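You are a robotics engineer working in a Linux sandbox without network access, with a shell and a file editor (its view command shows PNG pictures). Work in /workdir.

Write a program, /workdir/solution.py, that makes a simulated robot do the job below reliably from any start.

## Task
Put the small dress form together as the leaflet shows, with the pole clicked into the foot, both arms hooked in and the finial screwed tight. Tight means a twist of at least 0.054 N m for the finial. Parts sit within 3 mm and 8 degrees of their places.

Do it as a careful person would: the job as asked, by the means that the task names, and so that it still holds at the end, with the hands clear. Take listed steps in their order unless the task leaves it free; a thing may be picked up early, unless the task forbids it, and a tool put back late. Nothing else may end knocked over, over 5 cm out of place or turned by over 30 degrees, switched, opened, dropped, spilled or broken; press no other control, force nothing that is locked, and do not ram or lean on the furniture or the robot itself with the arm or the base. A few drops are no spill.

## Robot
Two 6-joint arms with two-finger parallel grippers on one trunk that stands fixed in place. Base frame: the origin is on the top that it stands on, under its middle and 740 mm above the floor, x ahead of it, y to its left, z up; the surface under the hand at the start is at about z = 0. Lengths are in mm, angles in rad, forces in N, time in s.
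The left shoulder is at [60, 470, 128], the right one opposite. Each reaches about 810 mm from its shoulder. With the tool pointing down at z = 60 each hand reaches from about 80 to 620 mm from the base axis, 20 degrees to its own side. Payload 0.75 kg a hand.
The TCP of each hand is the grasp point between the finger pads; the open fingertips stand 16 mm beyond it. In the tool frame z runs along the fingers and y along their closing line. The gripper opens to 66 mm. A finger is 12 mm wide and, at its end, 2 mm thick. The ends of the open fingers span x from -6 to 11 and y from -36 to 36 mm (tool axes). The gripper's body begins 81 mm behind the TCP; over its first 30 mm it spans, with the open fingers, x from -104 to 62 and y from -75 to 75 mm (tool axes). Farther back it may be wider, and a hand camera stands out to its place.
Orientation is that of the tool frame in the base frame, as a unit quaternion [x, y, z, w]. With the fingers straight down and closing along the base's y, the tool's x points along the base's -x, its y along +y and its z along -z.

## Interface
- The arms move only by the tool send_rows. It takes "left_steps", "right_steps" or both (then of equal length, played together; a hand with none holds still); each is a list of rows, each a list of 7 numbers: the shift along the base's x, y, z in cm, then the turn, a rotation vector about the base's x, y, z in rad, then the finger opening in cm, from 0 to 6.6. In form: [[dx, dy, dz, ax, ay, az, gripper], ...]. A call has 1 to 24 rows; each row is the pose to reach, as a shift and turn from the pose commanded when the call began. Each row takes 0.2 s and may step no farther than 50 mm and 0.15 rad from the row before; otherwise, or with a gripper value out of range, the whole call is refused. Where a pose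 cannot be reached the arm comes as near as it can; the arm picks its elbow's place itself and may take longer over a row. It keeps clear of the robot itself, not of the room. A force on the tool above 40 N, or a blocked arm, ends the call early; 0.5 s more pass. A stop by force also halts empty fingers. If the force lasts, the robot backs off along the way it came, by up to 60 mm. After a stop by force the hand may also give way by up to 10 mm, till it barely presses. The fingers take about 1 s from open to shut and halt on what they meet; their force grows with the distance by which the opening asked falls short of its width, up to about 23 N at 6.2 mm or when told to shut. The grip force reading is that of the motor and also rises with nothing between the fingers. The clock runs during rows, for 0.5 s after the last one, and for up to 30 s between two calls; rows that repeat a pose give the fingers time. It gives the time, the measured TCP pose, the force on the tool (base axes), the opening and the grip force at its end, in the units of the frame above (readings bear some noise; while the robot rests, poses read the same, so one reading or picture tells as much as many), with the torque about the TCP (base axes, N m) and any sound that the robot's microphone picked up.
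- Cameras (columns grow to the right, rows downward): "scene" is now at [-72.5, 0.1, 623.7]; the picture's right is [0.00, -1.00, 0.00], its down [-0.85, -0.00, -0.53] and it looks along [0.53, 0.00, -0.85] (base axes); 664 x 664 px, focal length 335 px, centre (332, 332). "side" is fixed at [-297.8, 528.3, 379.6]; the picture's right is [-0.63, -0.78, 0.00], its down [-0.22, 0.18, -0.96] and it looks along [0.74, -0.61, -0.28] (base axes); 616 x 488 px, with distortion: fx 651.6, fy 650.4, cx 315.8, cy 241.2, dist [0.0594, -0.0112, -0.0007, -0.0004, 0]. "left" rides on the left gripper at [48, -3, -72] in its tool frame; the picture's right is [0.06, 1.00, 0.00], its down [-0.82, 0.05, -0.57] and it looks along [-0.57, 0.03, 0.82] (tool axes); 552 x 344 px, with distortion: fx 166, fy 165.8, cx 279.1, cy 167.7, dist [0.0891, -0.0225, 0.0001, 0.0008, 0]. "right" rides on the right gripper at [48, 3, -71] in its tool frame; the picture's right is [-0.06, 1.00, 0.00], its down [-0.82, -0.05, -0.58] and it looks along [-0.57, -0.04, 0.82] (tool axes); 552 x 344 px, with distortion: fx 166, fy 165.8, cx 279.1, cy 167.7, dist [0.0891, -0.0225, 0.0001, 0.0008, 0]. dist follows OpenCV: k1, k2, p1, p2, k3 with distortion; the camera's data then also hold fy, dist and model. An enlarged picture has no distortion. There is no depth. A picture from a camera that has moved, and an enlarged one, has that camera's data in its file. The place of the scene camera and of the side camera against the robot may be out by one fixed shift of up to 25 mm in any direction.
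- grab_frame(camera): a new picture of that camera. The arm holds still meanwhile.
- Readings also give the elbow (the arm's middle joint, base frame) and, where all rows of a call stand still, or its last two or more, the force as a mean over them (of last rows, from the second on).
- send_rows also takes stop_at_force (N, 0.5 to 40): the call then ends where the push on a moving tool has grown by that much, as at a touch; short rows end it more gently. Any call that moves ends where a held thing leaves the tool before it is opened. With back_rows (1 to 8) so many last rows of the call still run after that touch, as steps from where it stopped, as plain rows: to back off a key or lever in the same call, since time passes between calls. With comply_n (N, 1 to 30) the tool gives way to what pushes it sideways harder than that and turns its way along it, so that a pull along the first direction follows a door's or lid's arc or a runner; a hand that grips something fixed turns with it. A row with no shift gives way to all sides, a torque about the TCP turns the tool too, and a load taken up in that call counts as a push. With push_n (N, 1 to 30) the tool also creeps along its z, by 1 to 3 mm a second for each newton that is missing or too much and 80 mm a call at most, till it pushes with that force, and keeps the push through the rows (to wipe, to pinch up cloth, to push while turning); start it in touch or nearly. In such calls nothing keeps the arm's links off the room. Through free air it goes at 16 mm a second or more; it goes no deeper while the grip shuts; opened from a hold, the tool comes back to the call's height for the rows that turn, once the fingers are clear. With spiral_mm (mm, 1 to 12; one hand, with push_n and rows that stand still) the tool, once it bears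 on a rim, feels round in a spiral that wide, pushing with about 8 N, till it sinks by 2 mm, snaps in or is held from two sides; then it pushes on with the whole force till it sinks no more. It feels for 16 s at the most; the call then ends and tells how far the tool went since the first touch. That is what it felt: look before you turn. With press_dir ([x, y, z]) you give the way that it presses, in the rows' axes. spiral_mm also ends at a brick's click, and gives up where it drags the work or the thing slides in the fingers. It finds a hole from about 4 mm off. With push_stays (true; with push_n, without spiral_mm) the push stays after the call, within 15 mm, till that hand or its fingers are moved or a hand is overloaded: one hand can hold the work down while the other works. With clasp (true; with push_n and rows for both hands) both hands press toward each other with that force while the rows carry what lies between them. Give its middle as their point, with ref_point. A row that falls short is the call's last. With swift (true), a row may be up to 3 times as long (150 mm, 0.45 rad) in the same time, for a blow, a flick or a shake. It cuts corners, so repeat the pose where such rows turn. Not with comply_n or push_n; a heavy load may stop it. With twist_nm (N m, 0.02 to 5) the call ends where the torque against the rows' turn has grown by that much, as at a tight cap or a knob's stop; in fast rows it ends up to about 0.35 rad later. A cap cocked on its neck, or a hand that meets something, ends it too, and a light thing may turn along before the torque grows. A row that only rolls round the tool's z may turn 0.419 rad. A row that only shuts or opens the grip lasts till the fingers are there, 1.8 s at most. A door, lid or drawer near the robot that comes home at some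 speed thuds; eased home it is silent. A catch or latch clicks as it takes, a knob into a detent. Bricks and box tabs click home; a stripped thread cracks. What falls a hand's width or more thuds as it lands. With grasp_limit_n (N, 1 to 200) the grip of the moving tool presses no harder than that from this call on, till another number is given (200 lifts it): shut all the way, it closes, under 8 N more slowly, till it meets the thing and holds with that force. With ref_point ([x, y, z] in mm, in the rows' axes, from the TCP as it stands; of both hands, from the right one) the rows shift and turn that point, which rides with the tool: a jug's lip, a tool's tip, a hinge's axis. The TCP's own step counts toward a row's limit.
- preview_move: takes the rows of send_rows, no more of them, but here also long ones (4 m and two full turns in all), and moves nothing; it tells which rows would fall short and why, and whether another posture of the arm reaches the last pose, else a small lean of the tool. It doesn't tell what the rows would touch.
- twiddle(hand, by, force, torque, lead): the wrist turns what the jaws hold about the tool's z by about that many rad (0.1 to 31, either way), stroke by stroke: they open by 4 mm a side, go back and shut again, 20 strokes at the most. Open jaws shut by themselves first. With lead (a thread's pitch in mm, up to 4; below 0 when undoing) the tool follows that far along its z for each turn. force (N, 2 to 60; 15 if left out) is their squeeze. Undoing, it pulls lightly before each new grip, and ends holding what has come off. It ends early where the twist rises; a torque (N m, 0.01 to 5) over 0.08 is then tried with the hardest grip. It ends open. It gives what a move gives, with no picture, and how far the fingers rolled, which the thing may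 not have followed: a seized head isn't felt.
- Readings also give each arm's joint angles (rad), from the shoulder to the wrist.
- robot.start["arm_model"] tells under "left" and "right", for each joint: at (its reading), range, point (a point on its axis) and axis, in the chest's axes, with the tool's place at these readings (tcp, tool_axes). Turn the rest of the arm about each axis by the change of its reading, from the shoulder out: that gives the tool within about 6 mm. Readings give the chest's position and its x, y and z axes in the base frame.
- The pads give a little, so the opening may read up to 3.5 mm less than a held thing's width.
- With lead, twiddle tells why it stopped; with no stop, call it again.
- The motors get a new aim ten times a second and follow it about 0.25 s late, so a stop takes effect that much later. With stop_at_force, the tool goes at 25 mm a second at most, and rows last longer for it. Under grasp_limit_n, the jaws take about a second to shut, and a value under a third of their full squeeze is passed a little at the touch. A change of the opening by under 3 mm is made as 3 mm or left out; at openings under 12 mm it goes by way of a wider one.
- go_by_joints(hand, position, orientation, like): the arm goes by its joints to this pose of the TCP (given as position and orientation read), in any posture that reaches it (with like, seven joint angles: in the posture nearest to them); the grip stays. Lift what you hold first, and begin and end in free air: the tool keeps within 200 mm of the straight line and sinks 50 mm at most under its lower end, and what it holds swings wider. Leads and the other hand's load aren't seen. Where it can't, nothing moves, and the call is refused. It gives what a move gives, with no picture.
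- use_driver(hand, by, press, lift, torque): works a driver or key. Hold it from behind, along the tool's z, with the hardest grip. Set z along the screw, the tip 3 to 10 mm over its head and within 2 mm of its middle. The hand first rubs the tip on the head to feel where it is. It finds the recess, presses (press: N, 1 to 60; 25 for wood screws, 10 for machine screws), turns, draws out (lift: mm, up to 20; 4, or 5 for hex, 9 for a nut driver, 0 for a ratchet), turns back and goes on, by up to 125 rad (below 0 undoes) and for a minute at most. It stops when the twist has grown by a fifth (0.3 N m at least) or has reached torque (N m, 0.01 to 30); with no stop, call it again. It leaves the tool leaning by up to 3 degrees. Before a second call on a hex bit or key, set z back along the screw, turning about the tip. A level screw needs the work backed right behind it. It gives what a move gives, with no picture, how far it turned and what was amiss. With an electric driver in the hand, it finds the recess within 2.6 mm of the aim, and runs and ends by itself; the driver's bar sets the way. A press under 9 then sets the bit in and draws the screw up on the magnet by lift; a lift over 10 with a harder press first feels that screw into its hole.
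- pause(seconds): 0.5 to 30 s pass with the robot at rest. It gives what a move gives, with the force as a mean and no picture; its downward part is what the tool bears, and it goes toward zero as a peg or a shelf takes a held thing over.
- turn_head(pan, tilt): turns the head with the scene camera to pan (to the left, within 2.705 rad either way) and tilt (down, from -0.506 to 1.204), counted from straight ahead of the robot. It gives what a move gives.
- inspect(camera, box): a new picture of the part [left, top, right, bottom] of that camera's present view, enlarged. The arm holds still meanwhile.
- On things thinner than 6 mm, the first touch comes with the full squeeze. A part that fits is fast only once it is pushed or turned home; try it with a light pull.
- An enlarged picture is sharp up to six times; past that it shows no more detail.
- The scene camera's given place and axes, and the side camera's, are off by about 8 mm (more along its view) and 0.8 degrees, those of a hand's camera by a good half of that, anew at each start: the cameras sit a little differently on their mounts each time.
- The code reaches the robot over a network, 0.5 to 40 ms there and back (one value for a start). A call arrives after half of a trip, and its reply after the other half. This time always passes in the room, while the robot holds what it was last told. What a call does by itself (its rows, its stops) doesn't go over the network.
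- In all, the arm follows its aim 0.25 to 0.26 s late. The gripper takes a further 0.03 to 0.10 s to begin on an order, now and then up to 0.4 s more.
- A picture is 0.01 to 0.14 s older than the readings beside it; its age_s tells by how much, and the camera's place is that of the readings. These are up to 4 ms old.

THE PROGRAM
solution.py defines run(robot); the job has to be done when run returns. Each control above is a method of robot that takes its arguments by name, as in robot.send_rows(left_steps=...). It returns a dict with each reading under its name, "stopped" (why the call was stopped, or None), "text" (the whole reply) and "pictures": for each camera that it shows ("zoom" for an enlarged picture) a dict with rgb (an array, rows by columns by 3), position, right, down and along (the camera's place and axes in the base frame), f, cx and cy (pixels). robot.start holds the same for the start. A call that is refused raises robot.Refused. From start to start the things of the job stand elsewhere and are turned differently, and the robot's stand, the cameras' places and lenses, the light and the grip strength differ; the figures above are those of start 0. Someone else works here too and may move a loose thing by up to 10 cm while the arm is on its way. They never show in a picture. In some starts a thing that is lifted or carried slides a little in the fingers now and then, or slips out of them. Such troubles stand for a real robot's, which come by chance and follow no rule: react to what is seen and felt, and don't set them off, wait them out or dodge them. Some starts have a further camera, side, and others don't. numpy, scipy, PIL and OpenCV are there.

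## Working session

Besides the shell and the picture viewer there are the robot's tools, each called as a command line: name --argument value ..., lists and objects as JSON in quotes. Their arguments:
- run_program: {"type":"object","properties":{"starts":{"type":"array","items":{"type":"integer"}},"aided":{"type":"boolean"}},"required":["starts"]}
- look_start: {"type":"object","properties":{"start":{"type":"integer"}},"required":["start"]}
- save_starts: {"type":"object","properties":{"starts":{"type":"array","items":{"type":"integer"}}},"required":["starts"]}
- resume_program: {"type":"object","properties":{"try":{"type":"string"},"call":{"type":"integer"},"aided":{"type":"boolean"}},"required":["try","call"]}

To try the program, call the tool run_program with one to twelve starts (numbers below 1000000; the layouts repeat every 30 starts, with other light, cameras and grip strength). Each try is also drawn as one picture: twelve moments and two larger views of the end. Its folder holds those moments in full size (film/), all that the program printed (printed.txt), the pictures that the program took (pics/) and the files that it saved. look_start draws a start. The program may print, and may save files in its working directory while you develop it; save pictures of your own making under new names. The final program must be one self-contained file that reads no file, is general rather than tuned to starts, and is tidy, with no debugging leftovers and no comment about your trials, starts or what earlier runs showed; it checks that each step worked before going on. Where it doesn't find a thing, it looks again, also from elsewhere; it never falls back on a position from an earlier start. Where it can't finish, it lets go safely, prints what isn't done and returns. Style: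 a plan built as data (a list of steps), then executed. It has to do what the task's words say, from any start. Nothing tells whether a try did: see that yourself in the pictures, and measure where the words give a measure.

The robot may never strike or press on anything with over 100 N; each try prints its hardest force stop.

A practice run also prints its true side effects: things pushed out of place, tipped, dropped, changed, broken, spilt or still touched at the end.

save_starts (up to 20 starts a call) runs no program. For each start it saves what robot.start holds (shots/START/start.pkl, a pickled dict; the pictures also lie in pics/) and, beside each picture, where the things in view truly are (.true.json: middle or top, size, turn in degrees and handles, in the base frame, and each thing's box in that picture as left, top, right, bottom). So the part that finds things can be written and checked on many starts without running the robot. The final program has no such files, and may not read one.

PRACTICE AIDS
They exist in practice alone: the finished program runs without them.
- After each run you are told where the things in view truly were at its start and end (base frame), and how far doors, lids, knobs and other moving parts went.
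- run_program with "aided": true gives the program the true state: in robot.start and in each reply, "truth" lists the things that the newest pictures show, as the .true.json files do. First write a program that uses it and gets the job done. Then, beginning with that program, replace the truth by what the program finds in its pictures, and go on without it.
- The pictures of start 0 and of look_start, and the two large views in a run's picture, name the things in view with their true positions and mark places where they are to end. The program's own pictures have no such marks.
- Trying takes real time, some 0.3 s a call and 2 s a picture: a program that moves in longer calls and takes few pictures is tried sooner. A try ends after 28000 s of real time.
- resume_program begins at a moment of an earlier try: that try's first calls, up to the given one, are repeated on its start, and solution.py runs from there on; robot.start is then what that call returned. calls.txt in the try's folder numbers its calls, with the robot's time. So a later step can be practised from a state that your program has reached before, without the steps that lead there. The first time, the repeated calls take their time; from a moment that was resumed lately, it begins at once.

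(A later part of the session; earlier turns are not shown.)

```bash
cd /workdir && cat src/a_base.py src/b_view.py src/c_grid.py
```

```text
"""Puts the small dress form together: pole, stem, four body blocks, two arms, neck, plate, finial.

The arms are soft and read their own place badly, so everything is measured by sight. The grid on the
project board is the common frame ("world") of all cameras; known shapes are fitted to picture edges.
Lengths are in mm, angles in rad. A pose is a 4 x 4 matrix.
"""
import copy

import cv2
import numpy as np
from scipy.ndimage import gaussian_filter1d
from scipy.spatial import ConvexHull
from scipy.spatial.transform import Rotation

DEG = np.pi / 180
EX, EY, EZ = np.eye(3)
BOARD_TOP = 9.0


class Trouble(Exception):
    """A step that did not work."""


# ---------------------------------------------------------------- geometry

def rot(vector):
    return cv2.Rodrigues(np.asarray(vector, float))[0]


def rotvec(matrix):
    return Rotation.from_matrix(matrix[:3, :3]).as_rotvec()


def pose(position=(0, 0, 0), rotation=None):
    out = np.eye(4)
    out[:3, 3] = position
    if rotation is not None:
        out[:3, :3] = rotation
    return out


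def inv(p):
    return pose(-p[:3, :3].T @ p[:3, 3], p[:3, :3].T)


def apply(p, points):
    return np.asarray(points, float) @ p[:3, :3].T + p[:3, 3]


def nudge(p, step):
    """The pose shifted by step[:3] and turned about its own origin by step[3:], in outer axes."""
    return pose(p[:3, 3] + step[:3], rot(step[3:]) @ p[:3, :3])


def gap(a, b):
    """The step that nudges pose b to pose a."""
    return np.r_[a[:3, 3] - b[:3, 3], rotvec(a[:3, :3] @ b[:3, :3].T)]


def shifted(p, shift):
    return pose(p[:3, 3] + shift, p[:3, :3])


def upright(position, yaw):
    return pose(position, rot(EZ * yaw))


def yaw_of(p):
    return np.arctan2(p[1, 0] - p[0, 1], p[0, 0] + p[1, 1])


def lean_of(p):
    return np.arccos(np.clip(p[2, 2], -1, 1))


def wrap(angle, period=2 * np.pi):
    return (angle + period / 2) % period - period / 2


def norm(v):
    return np.linalg.norm(v, axis=-1)


def unit(v):
    return v / np.maximum(norm(v), 1e-12)[..., None]


def spread(shift, turn):
    """Standard deviations of a pose: mm and degrees, each one number or three."""
    return np.r_[np.ones(3) * shift, np.ones(3) * turn * DEG]
# ---------------------------------------------------------------- pictures

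class View:
    """A picture without distortion and the pose of its camera (right, down, along) in the world."""

    def __init__(self, picture, camera):
        self.rgb = np.asarray(picture["rgb"], np.float32)
        self.f = float(picture["f"])
        self.centre = np.array([picture["cx"], picture["cy"]], float) - 0.5
        self.size = np.array(self.rgb.shape[1::-1])
        self.camera = camera
        self.log = np.log(cv2.GaussianBlur(self.rgb, (0, 0), 0.6) + 12)

    def project(self, points):
        local = apply(inv(self.camera), points)
        return self.f * local[..., :2] / np.maximum(local[..., 2:], 1e-3) + self.centre

    def rays(self, pixels):
        xy = (np.asarray(pixels, float) - self.centre) / self.f
        return np.concatenate([xy, np.ones_like(xy[..., :1])], -1) @ self.camera[:3, :3].T

    def on_level(self, pixels, z):
        rays, eye = self.rays(pixels), self.camera[:3, 3]
        return eye + rays * ((z - eye[2]) / np.minimum(rays[..., 2:], -1e-6))

    def inside(self, pixels, margin=2):
        return np.all((pixels >= margin) & (pixels < self.size - 1 - margin), axis=-1)

    def depth(self, points):
        return (points - self.camera[:3, 3]) @ self.camera[:3, 2]

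    def frame(self, points, tangents):
        """Pixels of points on an edge, and the unit tangents and normals of the edge in the picture."""
        pixels = self.project(points)
        along = unit(self.project(points + 0.05 * tangents) - pixels)
        return pixels, along, np.stack([along[:, 1], -along[:, 0]], -1)

    def slopes(self, points, normals):
        """How far pixels move along their normals for each mm that their points move in the world."""
        local = apply(inv(self.camera), points)
        z = local[:, 2:]
        rows = np.c_[normals, -np.sum(normals * local[:, :2], 1, keepdims=True) / z] * self.f / z
        return rows @ self.camera[:3, :3].T


def sample(image, pixels):
    flat = np.clip(pixels, -1e4, 1e4).reshape(len(pixels), -1, 2).astype(np.float32)
    out = cv2.remap(image, flat[..., 0], flat[..., 1], cv2.INTER_LINEAR, borderMode=cv2.BORDER_REPLICATE)
    return out.reshape(pixels.shape[:-1] + image.shape[2:])


def strips(image, pixels, along, normals, offsets, half_length):
    """Profiles of an image across an edge, each a mean over a short piece of it."""
    lengths = np.linspace(-1, 1, 7)[None, :] * np.reshape(half_length, (-1, 1))
    grid = (pixels[:, None, None] + offsets[None, :, None, None] * normals[:, None, None]
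            + lengths[:, None, :, None] * along[:, None, None])
    return sample(image, grid).mean(2)


def peaks(profiles, offsets, preference):
    """Offset and height of the best local maximum in each profile."""
    middle = profiles[:, 1:-1]
    is_peak = (middle >= profiles[:, :-2]) & (middle > profiles[:, 2:])
    at = np.argmax(np.where(is_peak, middle * preference[..., 1:-1], -1e9), 1) + 1
    row = np.arange(len(at))
    a, b, c = profiles[row, at - 1], profiles[row, at], profiles[row, at + 1]
    fine = np.clip(0.5 * (a - c) / np.minimum(a - 2 * b + c, -1e-9), -1, 1)
    return offsets[at] + fine * (offsets[1] - offsets[0]), np.where(is_peak[row, at - 1], b, 0)


def solve_step(rows, misses, sigma, offset, information):
    """One robust least-squares step with a prior; gives the step and the information gained."""
    step = np.zeros(rows.shape[1])
    for scale in (6, 3, 1.5, 1.5):
        weights = 1 / (1 + ((misses - rows @ step) / (scale * sigma)) ** 2) ** 2 / sigma ** 2
        gained = rows.T @ (rows * weights[:, None])
        step = np.linalg.solve(gained + information, rows.T @ (weights * misses) - information @ offset)
    return step, gained
# ---------------------------------------------------------------- the board's grid

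GRID_STEP = 50.0
BOARD_X, BOARD_Y = (-170.0, 350.0), (-350.0, 350.0)


def line_image(view):
    """Thin bright lines on the dull board; zero near strong edges and on other colours."""
    grey = view.log.mean(2)
    ridge = grey - cv2.GaussianBlur(grey, (0, 0), 2.2)
    calm = cv2.medianBlur(view.log, 5)
    level = calm.mean(2)
    kernel = np.ones((7, 7), np.uint8)
    contrast = cv2.dilate(level, kernel) - cv2.erode(level, kernel)
    warmth = calm[..., 0] - calm[..., 2]
    board = (contrast < 0.16) & (level > 3.9) & (level < 5.3) & (warmth > -0.1) & (warmth < 0.45)
    board = cv2.erode(board.astype(np.uint8), np.ones((3, 3), np.uint8))
    return np.clip(ridge, -0.05, 0.08) * board, board


def over_board(points, margin=0.0):
    return ((points[..., 0] > BOARD_X[0] - margin) & (points[..., 0] < BOARD_X[1] + margin)
            & (np.abs(points[..., 1]) < BOARD_Y[1] + margin))


def sharpest_turn(rays, weights, family, reach, bin_width):
    """The turn (about the family's axis and z) that gathers the pixels of one family of lines best."""
    def score(about_axis, about_z):
        turned = rays @ rot(np.eye(3)[family] * about_axis + EZ * about_z).T.astype(np.float32)
        angle = np.arctan2(turned[:, family], -turned[:, 2])
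        counts = np.bincount(((angle + 3.2) / bin_width).astype(int), weights)
        broad = gaussian_filter1d(counts, 5)
        return np.sum((gaussian_filter1d(counts, 0.7) - broad) ** 2 / (broad + 3 * weights.mean()))

    best = np.zeros(2)
    for width, step in ((reach, 0.6 * DEG), (0.6 * DEG, 0.15 * DEG)):
        ticks = np.arange(-np.ceil(width / step), np.ceil(width / step) + 1) * step
        best = max((best + (a, b) for a in ticks for b in ticks), key=lambda t: score(*t))
    return best


def seek_grid(view, lines, reach):
    """Rough camera pose from the directions, spacing and phase of the grid, up to whole squares."""
    rows, columns = np.nonzero(lines > 0.012)
    pixels = np.c_[columns, rows]
    near = over_board(view.on_level(pixels, BOARD_TOP), 60)
    if near.sum() < 300:
        return None
    pixels, weights = pixels[near], lines[rows, columns][near]
    keep = np.argsort(-weights)[:6000]
    pixels, weights = pixels[keep], weights[keep]
    rays = view.rays(pixels).astype(np.float32)
    (rx, rz0), (ry, rz1) = (sharpest_turn(rays, weights, k, reach, 1.0 / view.f) for k in (0, 1))
    x_axis, y_axis = rot([0, ry, rz1]).T @ EX, rot([rx, 0, rz0]).T @ EY
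    u, _, vt = np.linalg.svd(np.array([x_axis, y_axis, np.cross(x_axis, y_axis)]))
    turn = u @ vt
    rays = rays @ turn.T
    slope = rays[:, :2] / np.maximum(-rays[:, 2:], 1e-3)
    eye = view.camera[:3, 3]
    found = []
    for height in (eye[2] - BOARD_TOP) + np.arange(-22, 22.1, 0.5):
        total, shift = 0.0, []
        for k in (0, 1):
            phase = (eye[k] + height * slope[:, k]) % GRID_STEP
            counts = np.bincount((phase * 2).astype(int) % 100, weights, 100)
            counts = gaussian_filter1d(counts, 1.5, mode="wrap")
            total += counts.max()
            shift.append(-wrap((np.argmax(counts) + 0.5) / 2, GRID_STEP))
        found.append((total, eye[0] + shift[0], eye[1] + shift[1], height + BOARD_TOP))
    return pose(max(found)[1:], turn @ view.camera[:3, :3])


def grid_pieces():
    points, tangents = [], []
    for x in np.arange(-150, 301, GRID_STEP):
        for y in np.arange(-325, 326, 10.0):
            points.append((x, y, BOARD_TOP))
            tangents.append(EY)
    for y in np.arange(-300, 301, GRID_STEP):
        for x in np.arange(-145, 326, 10.0):
            points.append((x, y, BOARD_TOP))
            tangents.append(EX)
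    return np.array(points), np.array(tangents)


GRID_POINTS, GRID_TANGENTS = grid_pieces()


def track_grid(views, camera, sigma, reaches=(4, 3, 2, 1.5)):
    """Camera pose that lays the grid on its lines in views taken from one place.

    Gives the pose, its information matrix, and the number and share of line pieces that were found.
    """
    images = [line_image(v) for v in views]
    prior, information = camera, np.diag(1 / sigma ** 2)
    gained, count, share = np.zeros((6, 6)), 0, 0.0
    for reach in reaches:
        rows, misses, tried = [], [], 0
        offsets = np.arange(-reach - 0.5, reach + 0.6, 0.5)
        for view, (lines, board) in zip(views, images):
            view.camera = camera
            pixels, along, normals = view.frame(GRID_POINTS, GRID_TANGENTS)
            seen = view.inside(pixels, 6) & (view.depth(GRID_POINTS) > 20)
            seen[seen] = board[tuple(np.round(pixels[seen]).astype(int).T[::-1])] > 0
            if not seen.any():
                continue
            points, pixels, along, normals = GRID_POINTS[seen], pixels[seen], along[seen], normals[seen]
            half = norm(view.project(points + 4 * GRID_TANGENTS[seen]) - pixels)
            miss, height = peaks(strips(lines, pixels, along, normals, offsets, half), offsets,
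                                 np.ones_like(offsets))
            good = height > 0.012
            tried += len(good)
            slopes = view.slopes(points[good], normals[good])
            rows.append(-np.c_[slopes, np.cross(points[good] - camera[:3, 3], slopes)])
            misses.append(miss[good])
        if sum(map(len, misses)) < 12:
            return prior, np.zeros((6, 6)), 0, 0.0
        rows, misses = np.concatenate(rows), np.concatenate(misses)
        step, gained = solve_step(rows, misses, 0.4, gap(camera, prior), information)
        camera = nudge(camera, step)
        count = int(np.sum(np.abs(misses - rows @ step) < 0.6))
        share = count / tried
    for view in views:
        view.camera = camera
    return camera, gained, count, share
```

```bash
cd /workdir && cat src/d_shape.py src/f_arm.py
```

```text
# ---------------------------------------------------------------- shapes and their edges

class Hull:
    """A convex body as half-spaces."""

    def __init__(self, corners):
        self.corners = np.asarray(corners, float)
        planes = ConvexHull(self.corners).equations
        self.planes = planes[np.unique(np.round(planes, 3), axis=0, return_index=True)[1]]
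        self.middle = (self.corners.min(0) + self.corners.max(0)) / 2
        self.radius = norm(self.corners - self.middle).max()

    def at(self, p):
        moved = copy.copy(self)
        normals = self.planes[:, :3] @ p[:3, :3].T
        moved.planes = np.c_[normals, self.planes[:, 3] - normals @ p[:3, 3]]
        moved.corners, moved.middle = apply(p, self.corners), apply(p, self.middle)
        return moved

    def distance(self, points):
        """Never more than the true distance; below zero inside."""
        return (points @ self.planes[:, :3].T + self.planes[:, 3]).max(-1)

    def hides(self, eye, points, grow):
        start = self.planes[:, :3] @ eye + self.planes[:, 3] - grow
        rate = (points - eye) @ self.planes[:, :3].T
        cross = -start / np.where(np.abs(rate) < 1e-9, 1e-9, rate)
        enter = np.where(rate < 0, cross, 0).max(1)
        leave = np.where(rate >= 0, cross, 1).min(1)
        return np.maximum(enter, 0) < np.minimum(leave, 1)


def box(x, y, z):
    return Hull([(a, b, c) for a in x for b in y for c in z])


def ring(z, a, b, count):
    angles = (np.arange(count) + 0.5) * 2 * np.pi / count
    stretch = np.sqrt(2) if count == 4 else 1
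    return np.c_[a * stretch * np.cos(angles), b * stretch * np.sin(angles), np.full(count, z)]


def cylinder(centre, radius, low, high):
    return Hull(np.vstack([ring(z, radius * 1.04, radius * 1.04, 12) for z in (low, high)]) + [*centre[:2], 0])


def cuts(length):
    return max(1, int(round(length / 2.5)))


class Shape:
    """A rigid thing as convex hulls and as the edge pieces that a picture can show of it.

    Each piece has a point, a tangent, the normals of the two faces that meet there, the way to its
    darker side (or zeros), whether it shows also inside the outline, and a weight.
    """

    def __init__(self):
        self.pieces, self.hulls = np.zeros((0, 17)), []

    def edge(self, place, start, end, normals, dark=(0, 0, 0), sharp=True, weight=1.0):
        count, turn = cuts(norm(end - start)), place[:3, :3]
        rest = np.r_[turn @ unit(end - start), turn @ normals[0], turn @ normals[1], turn @ dark, sharp, weight]
        points = apply(place, start + (np.arange(count)[:, None] + 0.5) / count * (end - start))
        self.pieces = np.vstack([self.pieces, np.c_[points, np.tile(rest, (count, 1))]])

    def loft(self, rings, count=48, place=np.eye(4), rims=(0.5, 1.0)):
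        """A body through rings (z, half length, half width); rims weighs its lower and upper edge."""
        corners = np.array([ring(*r, count) for r in rings])
        after = np.roll(corners, -1, 1)
        faces = unit(np.cross(after[1:] - corners[:-1], corners[1:] - after[:-1]))
        faces = np.concatenate([np.tile(-EZ, (1, count, 1)), faces, np.tile(EZ, (1, count, 1))])
        for k in range(len(rings)):
            rim = {0: rims[0], len(rings) - 1: rims[1]}.get(k)
            for i in range(count):
                if rim != 0:
                    self.edge(place, corners[k, i], after[k, i], (faces[k, i], faces[k + 1, i]),
                              sharp=rim is not None, weight=rim or 1.0)
                if k:
                    self.edge(place, corners[k - 1, i], corners[k, i], (faces[k, i - 1], faces[k, i]), sharp=False)
        self.hulls.append(Hull(apply(place, np.vstack([ring(*r, min(count, 16)) for r in rings]))))
        return self

    def band(self, rings, low, high, count=48, place=np.eye(4)):
        """A dark band round a loft."""
        z, a, b = np.array(rings, float).T
        for level, dark in ((low, EZ), (high, -EZ)):
            here, above = (ring(h, np.interp(h, z, a), np.interp(h, z, b), count) for h in (level, level + 0.1))
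            for i in range(count):
                normal = unit(np.cross(here[i] - here[i - 1], above[i] - here[i]))
                self.edge(place, here[i - 1], here[i], (normal, normal), dark)
        return self

    def hole(self, x, z, width, facing=1):
        corners = ring(z, width / 2, width / 2, 4)
        for i in range(4):
            inward = -unit((corners[i - 1] + corners[i]) * (1, 1, 0))
            self.edge(pose((x, 0, 0)), corners[i - 1], corners[i], (facing * EZ,) * 2, inward, weight=2.0)
        return self

    def showing(self, eye):
        """Which pieces show from an eye given in the shape's own frame."""
        points = self.pieces[:, :3]
        first, second = (np.sum(self.pieces[:, k:k + 3] * (eye - points), 1) / norm(eye - points) for k in (6, 9))
        outline = (first > 0) != (second > 0)
        shows = np.where(self.pieces[:, 15] > 0, np.maximum(first, second) > 0.12, outline)
        if len(self.hulls) > 1:
            for hull in self.hulls:
                shows[shows] = ~hull.hides(eye, points[shows], -0.4)
        return shows


def seen_pieces(shape, place, view, blockers):
    """Indices, world points, tangents and dark sides of the pieces that a view can show."""
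    eye = view.camera[:3, 3]
    index = np.nonzero(shape.showing(apply(inv(place), eye)))[0]
    points = apply(place, shape.pieces[index, :3])
    keep = view.inside(view.project(points), 4) & (view.depth(points) > 10)
    for hull in blockers:
        keep[keep] = ~hull.hides(eye, points[keep], 0.7)
    pieces, turn = shape.pieces[index[keep]], place[:3, :3].T
    return index[keep], points[keep], pieces[:, 3:6] @ turn, pieces[:, 12:15] @ turn


def find_edges(view, points, tangents, dark, reach):
    """For each piece the picture's normal, the offset of the best edge along it, and its strength."""
    pixels, along, normals = view.frame(points, tangents)
    scale = view.f / view.depth(points)
    step = max(0.5, reach / 14)
    offsets = np.arange(-np.ceil(reach / step) - 3, np.ceil(reach / step) + 4) * step
    profile = strips(view.rgb, pixels, along, normals, offsets, np.clip(0.9 * scale, 1, 5))
    slope = gaussian_filter1d(profile, 1.6, axis=1, order=1, mode="nearest") / step
    level = gaussian_filter1d(profile.mean(2), 5, axis=1, mode="nearest") + 30
    side = np.sign(np.sum(view.slopes(points, normals) * dark, 1))[:, None]
    strength = norm(slope) / np.sqrt(3) * (side * slope.mean(2) <= 0)
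    preference = np.exp(-(offsets / reach) ** 2) / level / np.sqrt(strength / level + 0.02)
    miss, height = peaks(strength, offsets, preference)
    return normals, miss, height * step * 2 / level.mean(1)


class Fit:
    """A fitted pose, the share of the expected edges that were there, and their number."""

    def __init__(self, place, share, count, covariance):
        self.place, self.share, self.count, self.covariance = place, share, count, covariance


def fit_shape(shape, views, guess, sigma, blockers=(), reaches=(4, 2.5, 1.5, 0.8, 0.5), prior=None, slack=0.3):
    """Pose that lays a shape's edges on those in the views, searched within reaches (mm).

    Each camera may stand off its given place by about slack (mm).
    """
    place, prior = guess, guess if prior is None else prior
    shifts = np.zeros((len(views), 3))
    information = np.diag(1 / np.r_[sigma, np.full(shifts.size, slack)] ** 2)
    result = Fit(guess, 0.0, 0, np.diag(sigma ** 2))
    for reach in reaches:
        rows, misses, sigmas, tried = [], [], [], 0
        for k, view in enumerate(views):
            index, points, tangents, dark = seen_pieces(shape, shifted(place, shifts[k]), view, blockers)
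            if len(index) < 3:
                continue
            scale = view.f / view.depth(points).mean()
            normals, miss, strength = find_edges(view, points, tangents, dark, max(1.5, reach * scale))
            good = strength > 0.012
            slopes = view.slopes(points[good], normals[good])
            row = np.zeros((good.sum(), len(information)))
            row[:, :6] = np.c_[slopes, np.cross(points[good] - place[:3, 3], slopes)]
            row[:, 6 + 3 * k:9 + 3 * k] = slopes
            rows.append(row)
            misses.append(miss[good])
            noise = np.hypot(0.35, 0.1 * scale * max(1, reach)) * np.sqrt(1 + 0.03 / strength[good])
            sigmas.append(noise / np.sqrt(shape.pieces[index[good], 16]))
            tried += len(index)
        if sum(map(len, misses)) < 6:
            return Fit(guess, 0.0, 0, np.diag(sigma ** 2))
        rows, misses, sigmas = map(np.concatenate, (rows, misses, sigmas))
        step, gained = solve_step(rows, misses, sigmas, np.r_[gap(place, prior), shifts.ravel()], information)
        place, shifts = nudge(place, step[:6]), shifts + step[6:].reshape(-1, 3)
        count = int(np.sum(np.abs(misses - rows @ step) < 1.5 * sigmas))
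        result = Fit(place, count / tried, count, np.linalg.inv(gained + information)[:6, :6])
    return result
# ---------------------------------------------------------------- arm kinematics

JOINTS = [0, 1, 3, 4, 5, 6]
PLAY = np.array([5, 28, 17, 9, 8, 5]) * 1e-3
ERROR_SPREAD = np.r_[np.array([2, 1.5, 1.5, 5, 4, 5]) * DEG, spread([40, 40, 2], [0.1, 0.1, 2]), spread(4, 0.5)]


def about(axis, angles):
    """Rotation matrices about y (1) or z (2) for an array of angles."""
    out = np.zeros(np.shape(angles) + (3, 3))
    i, j = (axis + 1) % 3, (axis + 2) % 3
    out[..., axis, axis] = 1
    out[..., i, i] = out[..., j, j] = np.cos(angles)
    out[..., j, i], out[..., i, j] = np.sin(angles), -np.sin(angles)
    return out


def read_camera(picture):
    u, _, vt = np.linalg.svd(np.array([picture["right"], picture["down"], picture["along"]], float).T)
    return pose(picture["position"], u @ vt)


class Arm:
    """One arm: its chain as the motors read it, and the errors that lie between that and the world.

    The errors are six joint offsets, the place of the base in the world and the seat of the hand camera.
    """

    def __init__(self, side, start):
        self.side, self.sign = side, 1 if side == "left" else -1
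        model = start["arm_model"][side]
        self.signs = np.array([-self.sign, 1, 1, -self.sign, 1, -self.sign])
        points, at = np.array(model["point"])[JOINTS], np.array(model["at"])[JOINTS]
        self.limits = np.sort(np.array(model["range"])[JOINTS] * self.signs[:, None], axis=1)
        self.shoulder = points[1] + start["chest position"]
        upper = points[2] - points[1]
        self.lengths = norm(np.array([upper, points[4] - points[2], model["tcp"] - points[4]]))
        outward = about(2, at[0] * self.signs[0]) @ EX
        self.crank = np.arctan2(upper @ outward, upper[2]) - at[1]
        self.errors, self.first_base, self.sightings = np.zeros(18), np.eye(4), []
        self.joints = at * self.signs
        self.update(start)
        self.seat = inv(self.read) @ read_camera(start["pictures"][side])
        self.aim, self.sag, self.grip, self.held = self.read, np.zeros(6), self.opening, None

    def update(self, reply):
        turn = Rotation.from_quat(reply[self.side + "_orientation"]).as_matrix()
        self.read = pose(reply[self.side + "_position"], turn)
        self.joints = self.nearest(self.read, np.array(reply[self.side + "_joint angles"])[JOINTS] * self.signs)
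        self.opening = reply[self.side + "_gripper_width"]
        self.force = np.array(reply[self.side + "_contact_force"])

    def chain(self, u):
        """Tool pose, wrist and elbow in the base frame for joint angles (one set or many)."""
        u = np.asarray(u, float)
        waist = about(2, u[..., 0])
        elbow = self.shoulder + self.lengths[0] * (waist @ about(1, u[..., 1] + self.crank))[..., 2]
        forearm = waist @ about(1, u[..., 1] + u[..., 2])
        wrist = elbow + self.lengths[1] * forearm[..., 2]
        tool = np.zeros(u.shape[:-1] + (4, 4))
        tool[..., :3, :3] = forearm @ about(2, u[..., 3]) @ about(1, u[..., 4]) @ about(2, u[..., 5])
        tool[..., :3, 3], tool[..., 3, 3] = wrist + self.lengths[2] * tool[..., :3, 2], 1
        return tool, wrist, elbow

    def unchain(self, tool):
        """Joint angles with the elbow up and the wrist bent forward; a pose out of reach is cut short."""
        upper, fore, hand = self.lengths
        x, y, z = tool[:3, 3] - hand * tool[:3, 2] - self.shoulder
        span = np.sqrt(x * x + y * y + z * z)
        bend = np.arccos(np.clip((span ** 2 - upper ** 2 - fore ** 2) / (2 * upper * fore), -1, 1))
        lift = np.arctan2(np.hypot(x, y), z) - np.arctan2(fore * np.sin(bend), upper + fore * np.cos(bend))
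        waist = np.arctan2(y, x)
        w = (about(2, waist) @ about(1, lift + bend)).T @ tool[:3, :3]
        return np.array([waist, lift - self.crank, bend + self.crank, np.arctan2(w[1, 2], w[0, 2]),
                         np.arccos(np.clip(w[2, 2], -1, 1)), np.arctan2(w[2, 1], -w[2, 0])])

    def nearest(self, tool, like):
        u = self.unchain(tool)
        if like[4] < 0:
            u[3:] = u[3] + np.pi, -u[4], u[5] + np.pi
        return like + wrap(u - like)

    def base(self, errors=None):
        return nudge(self.first_base, (self.errors if errors is None else errors)[6:12])

    def world(self, u):
        """True tool pose, wrist and elbow in the world for joint readings."""
        base = self.base()
        tool, wrist, elbow = self.chain(u + self.errors[:6])
        return base @ tool, apply(base, wrist), apply(base, elbow)

    def tool(self):
        return self.world(self.joints)[0]

    def readings_for(self, tool):
        """The joint readings at which the tool truly has this world pose."""
        u = self.unchain(inv(self.base()) @ tool) - self.errors[:6]
        u[3:] = wrap(u[3:])
        return u

    def freedom(self, u):
        """How far (rad) joint readings lie from limits, full stretch and a straight wrist."""
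        u = np.asarray(u)
        limits = np.minimum(u - self.limits[:, 0], self.limits[:, 1] - u).min(-1)
        return np.minimum(limits, np.minimum(u[..., 2] - self.crank - 0.25, u[..., 4] - 0.2))

    def mount(self, errors=None):
        return nudge(self.seat, (self.errors if errors is None else errors)[12:])

    def camera(self, u, errors=None):
        errors = self.errors if errors is None else errors
        return self.base(errors) @ self.chain(u + errors[:6])[0] @ self.mount(errors)

    def joints_at(self, picture):
        return self.nearest(read_camera(picture) @ inv(self.seat), self.joints)

    def learn(self, u, camera, information):
        """Takes in where the hand camera truly was at these joint readings, and fits the errors anew."""
        covariance = np.linalg.inv(information + np.diag(spread(50, 20) ** -2)) + np.diag(spread(0.5, 0.1) ** 2)
        self.sightings.append((u, camera, np.linalg.cholesky(np.linalg.inv(covariance)).T))

        def misses(errors):
            return np.array([whiten @ gap(seen, self.camera(at, errors)) for at, seen, whiten in self.sightings])

        for round_ in range(4):
            now = misses(self.errors)
            weights = 1 / np.sqrt(1 + (norm(now) / 5) ** 2) if round_ else np.ones(len(now))
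            rows = [((now - misses(self.errors + 1e-4 * step)) * weights[:, None]).ravel() / 1e-4
                    for step in np.diag(ERROR_SPREAD)]
            rows = np.array(rows).T
            self.certainty = rows.T @ rows + np.eye(18)
            pull = rows.T @ (now * weights[:, None]).ravel() - self.errors / ERROR_SPREAD
            self.errors = self.errors + ERROR_SPREAD * np.linalg.solve(self.certainty, pull)
        return norm(misses(self.errors))

    def doubt(self, u, part="camera"):
        """Standard deviations of the camera's or the tool's world pose at these joint readings."""
        def place(errors):
            camera = self.camera(u, errors)
            return camera if part == "camera" else camera @ inv(self.mount(errors))

        rows = np.array([gap(place(self.errors + 1e-3 * step), place(self.errors)) / 1e-3
                         for step in np.diag(ERROR_SPREAD)])
        certainty = self.certainty if self.sightings else np.eye(18)
        return np.sqrt(np.diag(rows.T @ np.linalg.solve(certainty, rows)))
```

```bash
cd /workdir && cat dev.py lib.py t_hand.py t_shape.py t_views.py t_kin.py truth.py mont.py solution.py; ls shots/0 shots/0/pics; cat shots/0/pics/000_scene.true.json | head -c 3000
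```

```text
import numpy as np, pickle, time, cv2
from scipy.spatial.transform import Rotation as Rot
D=Rot.from_quat([0,1,0,0])
def ori(az,tilt,roll=0):
    "fingers lean by tilt (deg) toward azimuth az (deg); camera beneath"
    return Rot.from_euler('z',az,degrees=True)*Rot.from_euler('y',-tilt,degrees=True)*D*Rot.from_euler('z',roll,degrees=True)
class Dev:
    def __init__(s,robot):
        s.r=robot;s.last=robot.start;s.LOG=[]
        s.cmd={h:[np.array(robot.start[h+'_position']),Rot.from_quat(robot.start[h+'_orientation'])] for h in('left','right')}
        s.g={h:6.6 for h in s.cmd}
        s.cam={c:p for c,p in robot.start['pictures'].items()}
        s.log('start',robot.start)
    def log(s,tag,r,**k):
        s.LOG.append(dict(tag=tag,cmd={h:(s.cmd[h][0].copy(),s.cmd[h][1].as_quat()) for h in s.cmd},r=r,last={k:v for k,v in s.last.items() if k!='pictures'},**k))
    def mv(s,h,p=None,R=None,g=None,step=40,hold=0,tag='mv',**kw):
        cmd=s.cmd
        if g is not None: s.g[h]=g
        p=cmd[h][0] if p is None else np.array(p,float); R=cmd[h][1] if R is None else R
        d=p-cmd[h][0]; w=(R*cmd[h][1].inv()).as_rotvec()
        n=int(max(1,np.ceil(np.linalg.norm(d)/step),np.ceil(np.linalg.norm(w)/.14)))
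        if n+hold>24:
            s.mv(h,cmd[h][0]+d/2,Rot.from_rotvec(w/2)*cmd[h][1],step=step,tag=tag,**kw); return s.mv(h,p,R,step=step,hold=hold,tag=tag,**kw)
        rows=[[*(d*i/n/10),*(w*i/n),s.g[h]] for i in range(1,n+1)]
        rows+=[rows[-1]]*hold
        r=s.r.send_rows(**{h+'_steps':rows},**kw)
        cmd[h]=[p,R]; s.last=r
        if r['stopped']: print(tag,r['stopped'])
        s.log(tag,r); return r
    def pos(s,h): return np.array(s.last[h+'_position'])
    def rot(s,h): return Rot.from_quat(s.last[h+'_orientation'])
    def pic(s,c,tag='pic'):
        r=s.r.grab_frame(camera=c); p=r['pictures'][c]; s.cam[c]=p; s.log(tag,r,pic=p,camera=c); return p
    def zoom(s,c,X,size,tag='zoom'):
        p=s.cam[c]; d=np.array(X)-p['position']; z=d@p['along']
        xy=np.array([d@p['right'],d@p['down']])/z
        if 'dist' in p:
            r2=xy@xy; xy=xy*(1+p['dist'][0]*r2+p['dist'][1]*r2*r2)
        u,v=p['f']*xy+[p['cx'],p['cy']]
        H,W=p['rgb'].shape[:2]; h=max(size/z*p['f']/2,H/12); w=h*W/H
        u=np.clip(u,w,W-w);v=np.clip(v,h,H-h)
        return s.box(c,[u-w,v-h,u+w,v+h],tag)
    def box(s,c,b,tag='zoom'):
        r=s.r.inspect(camera=c,box=[float(x) for x in b]); q=r['pictures']['zoom']; s.log(tag,r,pic=q,camera=c,box=b); return q
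    def save(s): pickle.dump(s.LOG,open('log.pkl','wb'))
import glob,pickle
for _f in sorted(glob.glob('/workdir/src/*.py')): exec(compile(open(_f).read(),_f,'exec'))
from PIL import Image
from mont import mont
np.set_printoptions(precision=2,suppress=True,linewidth=200)
def campose(p):
    R=np.array([p['right'],p['down'],p['along']]).T; u,_,vt=np.linalg.svd(R); return pose(p['position'],u@vt)
def pinhole(p):
    if 'dist' not in p: return p
    K=np.array([[p['f'],0,p['cx']-.5],[0,p['fy'],p['cy']-.5],[0,0,1]]);K2=K.copy();K2[1,1]=p['f']
    q=dict(p);q['rgb']=cv2.undistort(p['rgb'],K,np.array(p['dist']),None,K2);return q
def dots(view,pts,col=(0,255,0),im=None,S=2):
    if im is None: im=cv2.resize(view.rgb.astype(np.uint8),None,fx=S,fy=S,interpolation=cv2.INTER_CUBIC)
    pts=np.asarray(pts)
    if len(pts)==0: return im
    uv=view.project(pts)[view.depth(pts)>5] if pts.shape[1]==3 else pts
    for u in uv[view.inside(uv)]: cv2.circle(im,tuple(np.round(((u+.5)*S-.5)*16).astype(int).tolist()),16,col,-1,cv2.LINE_AA,4)
    return im
def overlay(view,shape,place,blockers=(),im=None,S=2,col=(0,255,0)):
    return dots(view,seen_pieces(shape,place,view,blockers)[1],col,im,S)
def crop(view,im,pts,S=2,pad=25,size=400):
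    uv=(view.project(pts)+.5)*S; lo=uv.min(0)-pad;hi=uv.max(0)+pad;c=(lo+hi)/2;h=(hi-lo).max()/2
    return Image.fromarray(im).crop(tuple(int(x) for x in(*(c-h),*(c+h)))).resize((size,size),Image.LANCZOS)
from lib import *
G=pickle.load(open('grid.pkl','rb'))
def cal(s,h,verbose=False):
    L=pickle.load(open(f'runs/007_start{s}/log.pkl','rb'))
    a=Arm(h,L[0]['r']); a.first_base=pose([-380,40,0]); n0=0
    for (ss,i),(cam,c,H,n,sh) in G.items():
        if ss==s and cam==h and n>80:
            a.update(L[i]['last']); u=a.joints_at(L[i]['pic']); pre=gap(c,a.camera(u)); m=a.learn(u,c,H); n0+=1
            if verbose and n0 in(2,3,4,6,8,12,20): print(n0,pre[:3],pre[3:]/DEG,a.errors[12:15],a.doubt(u,'tool')[:3])
    if verbose: print(s,h,m.round(1),'\n',a.errors[:6]/DEG,a.errors[6:9],a.errors[9:12]/DEG,a.mount()[:3,3],a.errors[15:]/DEG,a.lengths,a.crank)
    return L,a
def ortho(v,T,ax,rng0,rng1,level,S=4):
    A=np.arange(*rng0,1/S);B=np.arange(*rng1,1/S); X=np.zeros((len(B),len(A),3)); X[...,ax[0]]=A[None];X[...,ax[1]]=B[:,None];X[...,3-sum(ax)]=level
    im=(255*(sample(v.rgb,v.project(apply(T,X))).clip(0,255)/255)**.6).astype(np.uint8).copy()
    for a in range(-200,200,10):
        if rng0[0]<=a<rng0[1]:
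            x=int((a-rng0[0])*S); im[::4,x]=(0,255,255)
            if a%20==0: cv2.putText(im,str(a),(x-10,12),0,.45,(255,0,0),1,cv2.LINE_AA)
        if rng1[0]<=a<rng1[1]:
            y=int((a-rng1[0])*S); im[y,::4]=(0,255,255)
            if a%20==0: cv2.putText(im,str(a),(0,y+4),0,.45,(255,0,0),1,cv2.LINE_AA)
    return Image.fromarray(im)
if __name__=='__main__':
    for s in(0,31,4):
        for h in('left','right'): L,a=cal(s,h,s==0 or h=='right')
    L,a=cal(31,'right')
    sc=G[31,4][1]; ims=[]
    for e in [e for e in L if e['tag']=='hand' and e['camera']=='scene' and 'box' in e]:
        a.update(e['last']); T=a.tool(); v=View(e['pic'],sc); print(apply(inv(T),sc[:3,3]),a.opening)
        ims.append(ortho(v,T,(2,0),(-150,30),(-120,80),-33) if not ims else ortho(v,T,(2,1),(-150,30),(-100,100),0))
    mont(ims,'m1.png',3,.9)
from lib import *
import lib,sys
from truth import truth
V=pickle.load(open('views0.pkl','rb'))
_c=lib.cuts; CUT=[];pos=[0]
def cuts2(l):
    if pos[0]>=len(CUT): CUT.append(_c(l))
    pos[0]+=1; return CUT[pos[0]-1]
def blk(rings,band=None,holes=((0,10),)):
    s=Shape().loft(rings)
    if band: s.band(rings,*band)
    for x,w in holes: s.hole(x,rings[-1][0],w)
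    return s
X90=lambda p:pose(p,rot(EY*np.pi/2))
M={
'wooden stem':(lambda p:blk([(0,p[0],p[0]),(p[1],p[2],p[2]),(30,p[3],p[3])],None,[(0,p[4])]),[12,12,16,12,10]),
'hip block':(lambda p:blk([(0,p[0],p[1]),(p[2],p[3],p[4]),(38,p[5],p[6])],(p[7],p[8]),[(0,p[9])]),[41,28,17,42,29,39,27,16,19,10]),
'waist block':(lambda p:blk([(0,p[0],p[1]),(27,p[2],p[3])],(p[4],p[5]),[(0,p[6])]),[39,27,31,22,22,25,10]),
'chest block':(lambda p:blk([(0,p[0],p[1]),(34,p[2],p[3])],(p[4],p[5]),[(0,p[6])]),[31,22,40,28,26,29,10]),
'shoulder block':(lambda p:blk([(0,p[0],p[1]),(p[2],p[3],p[4]),(27,p[5],p[6])],None,[(0,p[7]),(p[8],p[9]),(-p[8],p[9])]),[40,28,17,44,24,42,17,10,30,7.5]),
'neck block':(lambda p:blk([(0,p[0],p[1]),(22,p[2],p[3])],None,[(0,p[4])]),[16.5,15.5,12,12,10]),
'neck plate':(lambda p:blk([(0,p[0],p[0]),(p[1],p[0],p[0])],None,[(0,p[2])]),[13.5,9,10]),
'finial':(lambda p:Shape().loft([(0,p[0],p[0]),(5,p[1],p[1]),(10,p[2],p[2]),(15,p[3],p[3]),(20,p[4],p[4]),(25,p[5],p[5])],rims=(.5,0)),[9,12.5,13.5,13,10,4]),
'dress form foot':(lambda p:Shape().loft([(0,p[0],p[0]),(p[1],66,66),(p[2],p[3],p[3]),(12,40,40)],96,rims=(.5,0)).loft([(12,p[4],p[4]),(45,p[4],p[4])],4,rims=(0,1)).hole(0,45,p[5]),[65,5,9,62,13,10]),
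}
def refine(make,p0,views,place,blockers=(),psig=2,reaches=(3,2,1.5,1,.7,.5,.4,.4),sig=spread([3,3,.1],[.2,.2,5])):
    CUT.clear(); lib.cuts=cuts2; p=np.array(p0,float); n=len(p); sh=np.zeros((len(views),3)); prior=place
    def mk(p): pos[0]=0; return make(p)
    for reach in reaches:
        s=mk(p); ds=[(mk(p+.01*e).pieces[:,:3]-s.pieces[:,:3])/.01 for e in np.eye(n)]
        R=[];m=[];sg=[]
        for k,v in enumerate(views):
            idx,pts,tg,dk=seen_pieces(s,shifted(place,sh[k]),v,blockers[k] if blockers else ())
            if len(idx)<3: continue
            sc=v.f/v.depth(pts).mean(); nr,ms,st=find_edges(v,pts,tg,dk,max(1.5,reach*sc)); g=st>.012
            sl=v.slopes(pts[g],nr[g]); row=np.zeros((g.sum(),6+n+sh.size))
            row[:,:6]=np.c_[sl,np.cross(pts[g]-place[:3,3],sl)]
            for j in range(n): row[:,6+j]=np.sum(sl*(ds[j][idx[g]]@place[:3,:3].T),1)
            row[:,6+n+3*k:9+n+3*k]=sl
            R.append(row);m.append(ms[g]);sg.append(np.hypot(.35,.1*sc*max(1,reach))*np.sqrt(1+.03/st[g])/np.sqrt(s.pieces[idx[g],16]))
        inf=np.diag(1/np.r_[sig,np.full(n,psig),np.full(sh.size,.15)]**2)
        st,H=solve_step(np.vstack(R),np.concatenate(m),np.concatenate(sg),np.r_[gap(place,prior),p-p0,sh.ravel()],inf)
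        place=nudge(place,st[:6]);p+=st[6:6+n];sh+=st[6+n:].reshape(-1,3)
    s=mk(p); lib.cuts=_c
    return p,np.sqrt(np.diag(np.linalg.inv(H+inf)))[6:6+n],place,sh,s
if __name__=='__main__':
    ims=[]
    for t in truth(0):
        nm=t['name']
        if nm not in M: continue
        views=[View(p,c) for k,(p,c,n) in V.items() if nm in k and n>(30 if k[0]=='s' else 90)]
        place=upright(np.r_[np.array(t['centre'][:2])-[380,-40],t['foot_top_z'][0]],t['yaw']*DEG)
        p,sd,pl,sh,s=refine(*M[nm],views,place)
        print(nm,p,'\n    sd',sd,gap(pl,place)[:3],gap(pl,place)[3:]/DEG,np.abs(sh).max().round(2))
        for v,d in zip(views,sh): ims.append(crop(v,overlay(v,s,shifted(pl,d),S=3),apply(pl,s.pieces[:,:3]),3,size=330))
    mont(ims,'m1.png',6,1)
from lib import *
L=pickle.load(open('runs/006_start0/log.pkl','rb'))
W=pose([-380,40,0]); out={}
for i,e in enumerate(L):
    if not e['tag'].startswith(('z ','sc ')): continue
    c0=W@campose(e['pic'])
    if i>42: c0=inv(upright([7,-3,0],-.8*DEG))@c0
    vs=[View(e['pic'],c0)]
    if e['tag'][0]=='z':
        vs.append(View(pinhole(L[i-1]['pic']),c0))
        c0=nudge(c0,np.r_[-4,0,0,np.array([-4.5,3,-1] if 'left' in e['tag'] else [4.7,2.7,-2])*DEG])
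        for v in vs:v.camera=c0
        best=None
        for v in vs:
            v.camera=c0
            c=seek_grid(v,line_image(v)[0],4*DEG)
            if c is None: continue
            r=track_grid(vs,c,spread(10,3),(6,4,3,2,1.5))
            if best is None or r[2]>best[2]: best=r
        if best is None: continue
        c,H,n,sh=best
    else: c,H,n,sh=track_grid(vs,nudge(c0,np.r_[-10.45,3.1,15.6,np.array([.16,.075,-.275])*DEG]),spread(.3,.03),(6,4,3,2,1.5))
    g=gap(c,c0); print(i,e['tag'],n,round(sh,2),g[:3],g[3:]/DEG)
    out[e['tag']+('2' if e['tag'] in out else '')]=(e['pic'],c,n)
pickle.dump(out,open('views0.pkl','wb'))
from lib import *
from kin import *
G=pickle.load(open('grid.pkl','rb'))
W=pose([-380,40,0])
def data(s,h):
    L=pickle.load(open(f'runs/007_start{s}/log.pkl','rb'))
    K=Kin(L[0]['r']['arm_model'][h],np.array([0,0,128.]))
    out=[]
    for (ss,i),(cam,c,H,n,sh) in G.items():
        if ss!=s or cam!=h or n<80: continue
        r=L[i]['last']; q=np.array(r[h+'_joint angles'])[IDX]
        T=pose(r[h+'_position'],Rotation.from_quat(r[h+'_orientation']).as_matrix())
        c0=campose(L[i]['pic'])
        mvs=[j for j in range(i) if L[j]['tag']=='mv']
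        qp=np.array(L[mvs[-2]]['r'][h+'_joint angles'])[IDX]
        qc=K.ik(L[i]['cmd'][h][0],Rotation.from_quat(L[i]['cmd'][h][1]).as_matrix(),q)
        out.append(dict(q=q,qp=qp,qc=qc,T=T,c0=c0,c=inv(W)@c,H=H,K=K,M=inv(T)@c0))
    return out
if __name__=='__main__':
  for s in (0,31,4):
    for h in('left','right'):
        D=data(s,h)
        print(s,h,len(D),'mount',D[0]['M'][:3,3],np.std([d['M'][:3,3] for d in D],0))
        # per-sample joint error assuming perfect mount
        E=[]
        for d in D:
            p,R,J=d['K'].fk(d['q']); Jc=J.copy(); Jc[:3]+=np.cross(J[3:].T,d['c0'][:3,3]-p).T
            d['Jc']=Jc; d['g']=gap(d['c'],d['c0'])
        for name in('const','grav','grav+dir','grav+lag'):
            A=[];b=[]
            for d in D:
                p,R,J=d['K'].fk(d['q']); Jc=d['Jc']; T=d['T']
                com=apply(T,[-25,0,-110]); Jm=J[:3]+np.cross(J[3:].T,com-p).T; tau=-Jm[2]/100
                Mt=np.zeros((6,6));Mt[:3,:3]=R;Mt[3:,3:]=R
                cols=[Jc*.05,np.eye(6)*spread(3,.3),Mt*spread(4,.5)]
                if name!='const': cols.append(Jc*tau*.03)
                if 'dir' in name: cols.append(Jc*np.tanh((d['q']-d['qp'])/.02)*.02)
                if 'lag' in name: cols.append(Jc*(d['qc']-d['q'])*1)
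                Lw=np.linalg.cholesky(np.linalg.inv(np.linalg.inv(d['H'])+np.diag(spread(.5,.15)**2))).T
                d['A']=np.hstack(cols);A.append(Lw@d['A']);b.append(Lw@d['g'])
            A=np.vstack(A);b=np.concatenate(b)
            x=np.linalg.solve(A.T@A+np.eye(A.shape[1]),A.T@b)
            r=np.array([d['g']-d['A']@x for d in D])
            print('  ',name,'rms',r[:,:3].std(0),r[:,3:].std(0)/DEG,'| off',x[:6]*.05/DEG,'grav',x[18:24]*.03/DEG,'x',x[24:30]*(.02/DEG if 'dir' in name else 1))
import json,glob,pickle,numpy as np
def truth(s):
    T={}
    for cam in ['scene','side','left','right']:
        try: d=json.load(open(f'/workdir/shots/{s}/pics/000_{cam}.true.json'))
        except Exception: continue
        for t in d['things']:
            key=(t['name'],tuple(t['centre']))
            T.setdefault(key,t)
    return list(T.values())
import sys
from PIL import Image
def mont(files,out,cols=2,scale=1.0):
    ims=[Image.open(f).convert('RGB') if isinstance(f,str) else f for f in files]
    ims=[m.resize((int(m.width*scale),int(m.height*scale)),Image.LANCZOS) for m in ims]
    w=max(m.width for m in ims);h=max(m.height for m in ims)
    rows=(len(ims)+cols-1)//cols
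    W=Image.new('RGB',(w*cols,h*rows))
    for i,m in enumerate(ims): W.paste(m,(w*(i%cols),h*(i//cols)))
    W.save(out)
if __name__=='__main__':
    mont(sys.argv[4:],sys.argv[1],int(sys.argv[2]),float(sys.argv[3]))
import sys; sys.path.insert(0,'/workdir')
from dev import *
from kin import *
def run(robot):
    d=Dev(robot); K={h:Kin(robot.start['arm_model'][h],np.array([0,0,128.])) for h in('left','right')}
    d.mv('left',[260,330,330],D); d.mv('right',[260,-330,330],D)
    out=[]
    for h,p,az in(('left',[330,0,300],-90),('right',[260,0,300],90),('right',[250,-200,120],40)):
        d.mv(h,p,ori(az,0))
        q0=K[h].ik(d.cmd[h][0],d.cmd[h][1].as_matrix(),np.array(d.last[h+'_joint angles'])[IDX])
        x=0
        for s in [2]*6+[-1]*24+[1]*24+[-3]*8+[3]*8:
            x+=s
            q=q0+x*np.array([2,3,3,3,3,3])*1e-3*np.array([1,1,-1,1,1,1])
            pp,R,_=K[h].fk(q)
            r=d.mv(h,pp,Rot.from_matrix(R))
            out.append((q,np.array(r[h+'_joint angles'])[IDX]))
        d.mv(h,[260,330*(1 if h=='left' else -1),330],D)
    np.save('sweep.npy',np.array(out))
shots/0:
pics
start.pkl

shots/0/pics:
000_left.json
000_left.png
000_left.true.json
000_right.json
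000_right.png
000_right.true.json
000_scene.json
000_scene.png
000_scene.true.json
000_side.json
000_side.png
000_side.true.json
{"time_s": 0.0, "things": [{"name": "wooden stem", "centre": [264.0, -187.0, 24.0], "size": [32.0, 32.0, 30.0], "yaw": -42.0, "tilt": 0, "foot_top_z": [9.0, 39.0], "box": [415, 337, 430, 354]}, {"name": "hip block", "centre": [299.0, 101.0, 28.0], "size": [84.0, 58.0, 38.0], "yaw": -6.0, "tilt": 0, "foot_top_z": [9.0, 47.0], "box": [273, 311, 301, 352]}, {"name": "waist block", "centre": [415.0, -185.0, 23.0], "size": [78.0, 54.0, 27.0], "yaw": -173.0, "tilt": 0, "foot_top_z": [9.0, 36.0], "box": [400, 276, 424, 307]}, {"name": "chest block", "centre": [374.0, -325.0, 26.0], "size": [80.0, 56.0, 34.0], "yaw": -173.0, "tilt": 0, "foot_top_z": [9.0, 43.0], "box": [464, 284, 493, 318]}, {"name": "shoulder block", "centre": [427.0, 264.0, 23.0], "size": [88.0, 56.0, 27.0], "yaw": -36.0, "tilt": 0, "foot_top_z": [9.0, 36.0], "box": [206, 271, 238, 302]}, {"name": "neck block", "centre": [147.0, -103.0, 11.0], "size": [33.0, 31.0, 22.0], "yaw": -35.0, "tilt": 0, "foot_top_z": [0.0, 22.0], "box": [378, 393, 394, 411]}, {"name": "neck plate", "centre": [258.0, 272.0, 14.0], "size": [27.0, 27.0, 9.0], "yaw": -148.0, "tilt": 0, "foot_top_z": [9.0, 18.0], "box": [199, 345, 213, 358]}, {"name": "padded arm", "centre": [280.0, -42.0, 17.0], "size": [43.0, 19.0, 111.0], "yaw": 0.0, "tilt": 88, "foot_top_z": [6.0, 29.0], "box": [328, 331, 380, 351]}, {"name": "padded arm", "centre": [466.0, -38.0, 17.0], "size": [43.0, 19.0, 111.0], "yaw": -180.0, "tilt": 88, "foot_top_z": [6.0, 29.0], "box": [326, 266, 372, 283]}, {"name": "square pole", "centre": [485.0, 95.0, 123.0], "size": [9.0, 9.0, 228.0], "yaw": -90.0, "tilt": 0, "foot_top_z": [9.0, 237.0], "box": [282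, 190, 296, 266]}, {"name": "finial", "centre": [418.0, 115.0, 22.0], "size": [27.0, 27.0, 25.0], "yaw": -101.0, "tilt": 0, "foot_top_z": [9.0, 34.0], "box": [279, 284, 291, 297]}, {"name": "dress form foot", "centre": [380.0, -40.0, 32.0], "size": [132.0, 132.0, 45.0], "yaw": -90.0, "tilt": 0, "foot_top_z": [9.0, 54.0], "box": [322, 281, 380, 329]}, {"name": "brown project board", "centre": [470.0, -40.0, 19.0], "size": [700.0, 520.0, 37.0], "yaw": -90.0, "tilt": 0, "foot_top_z": [0.0, 37.0], "box": [184, 207, 523, 375]}, {"name": "leaflet", "centre": [634.0, -40.0, 142.0], "size": [420.0, 193.0, 265.0], "yaw": -90.0, "tilt": 0, "foot_top_z": [9.0, 274.0], "box": [254, 115, 442, 256]}]}
```

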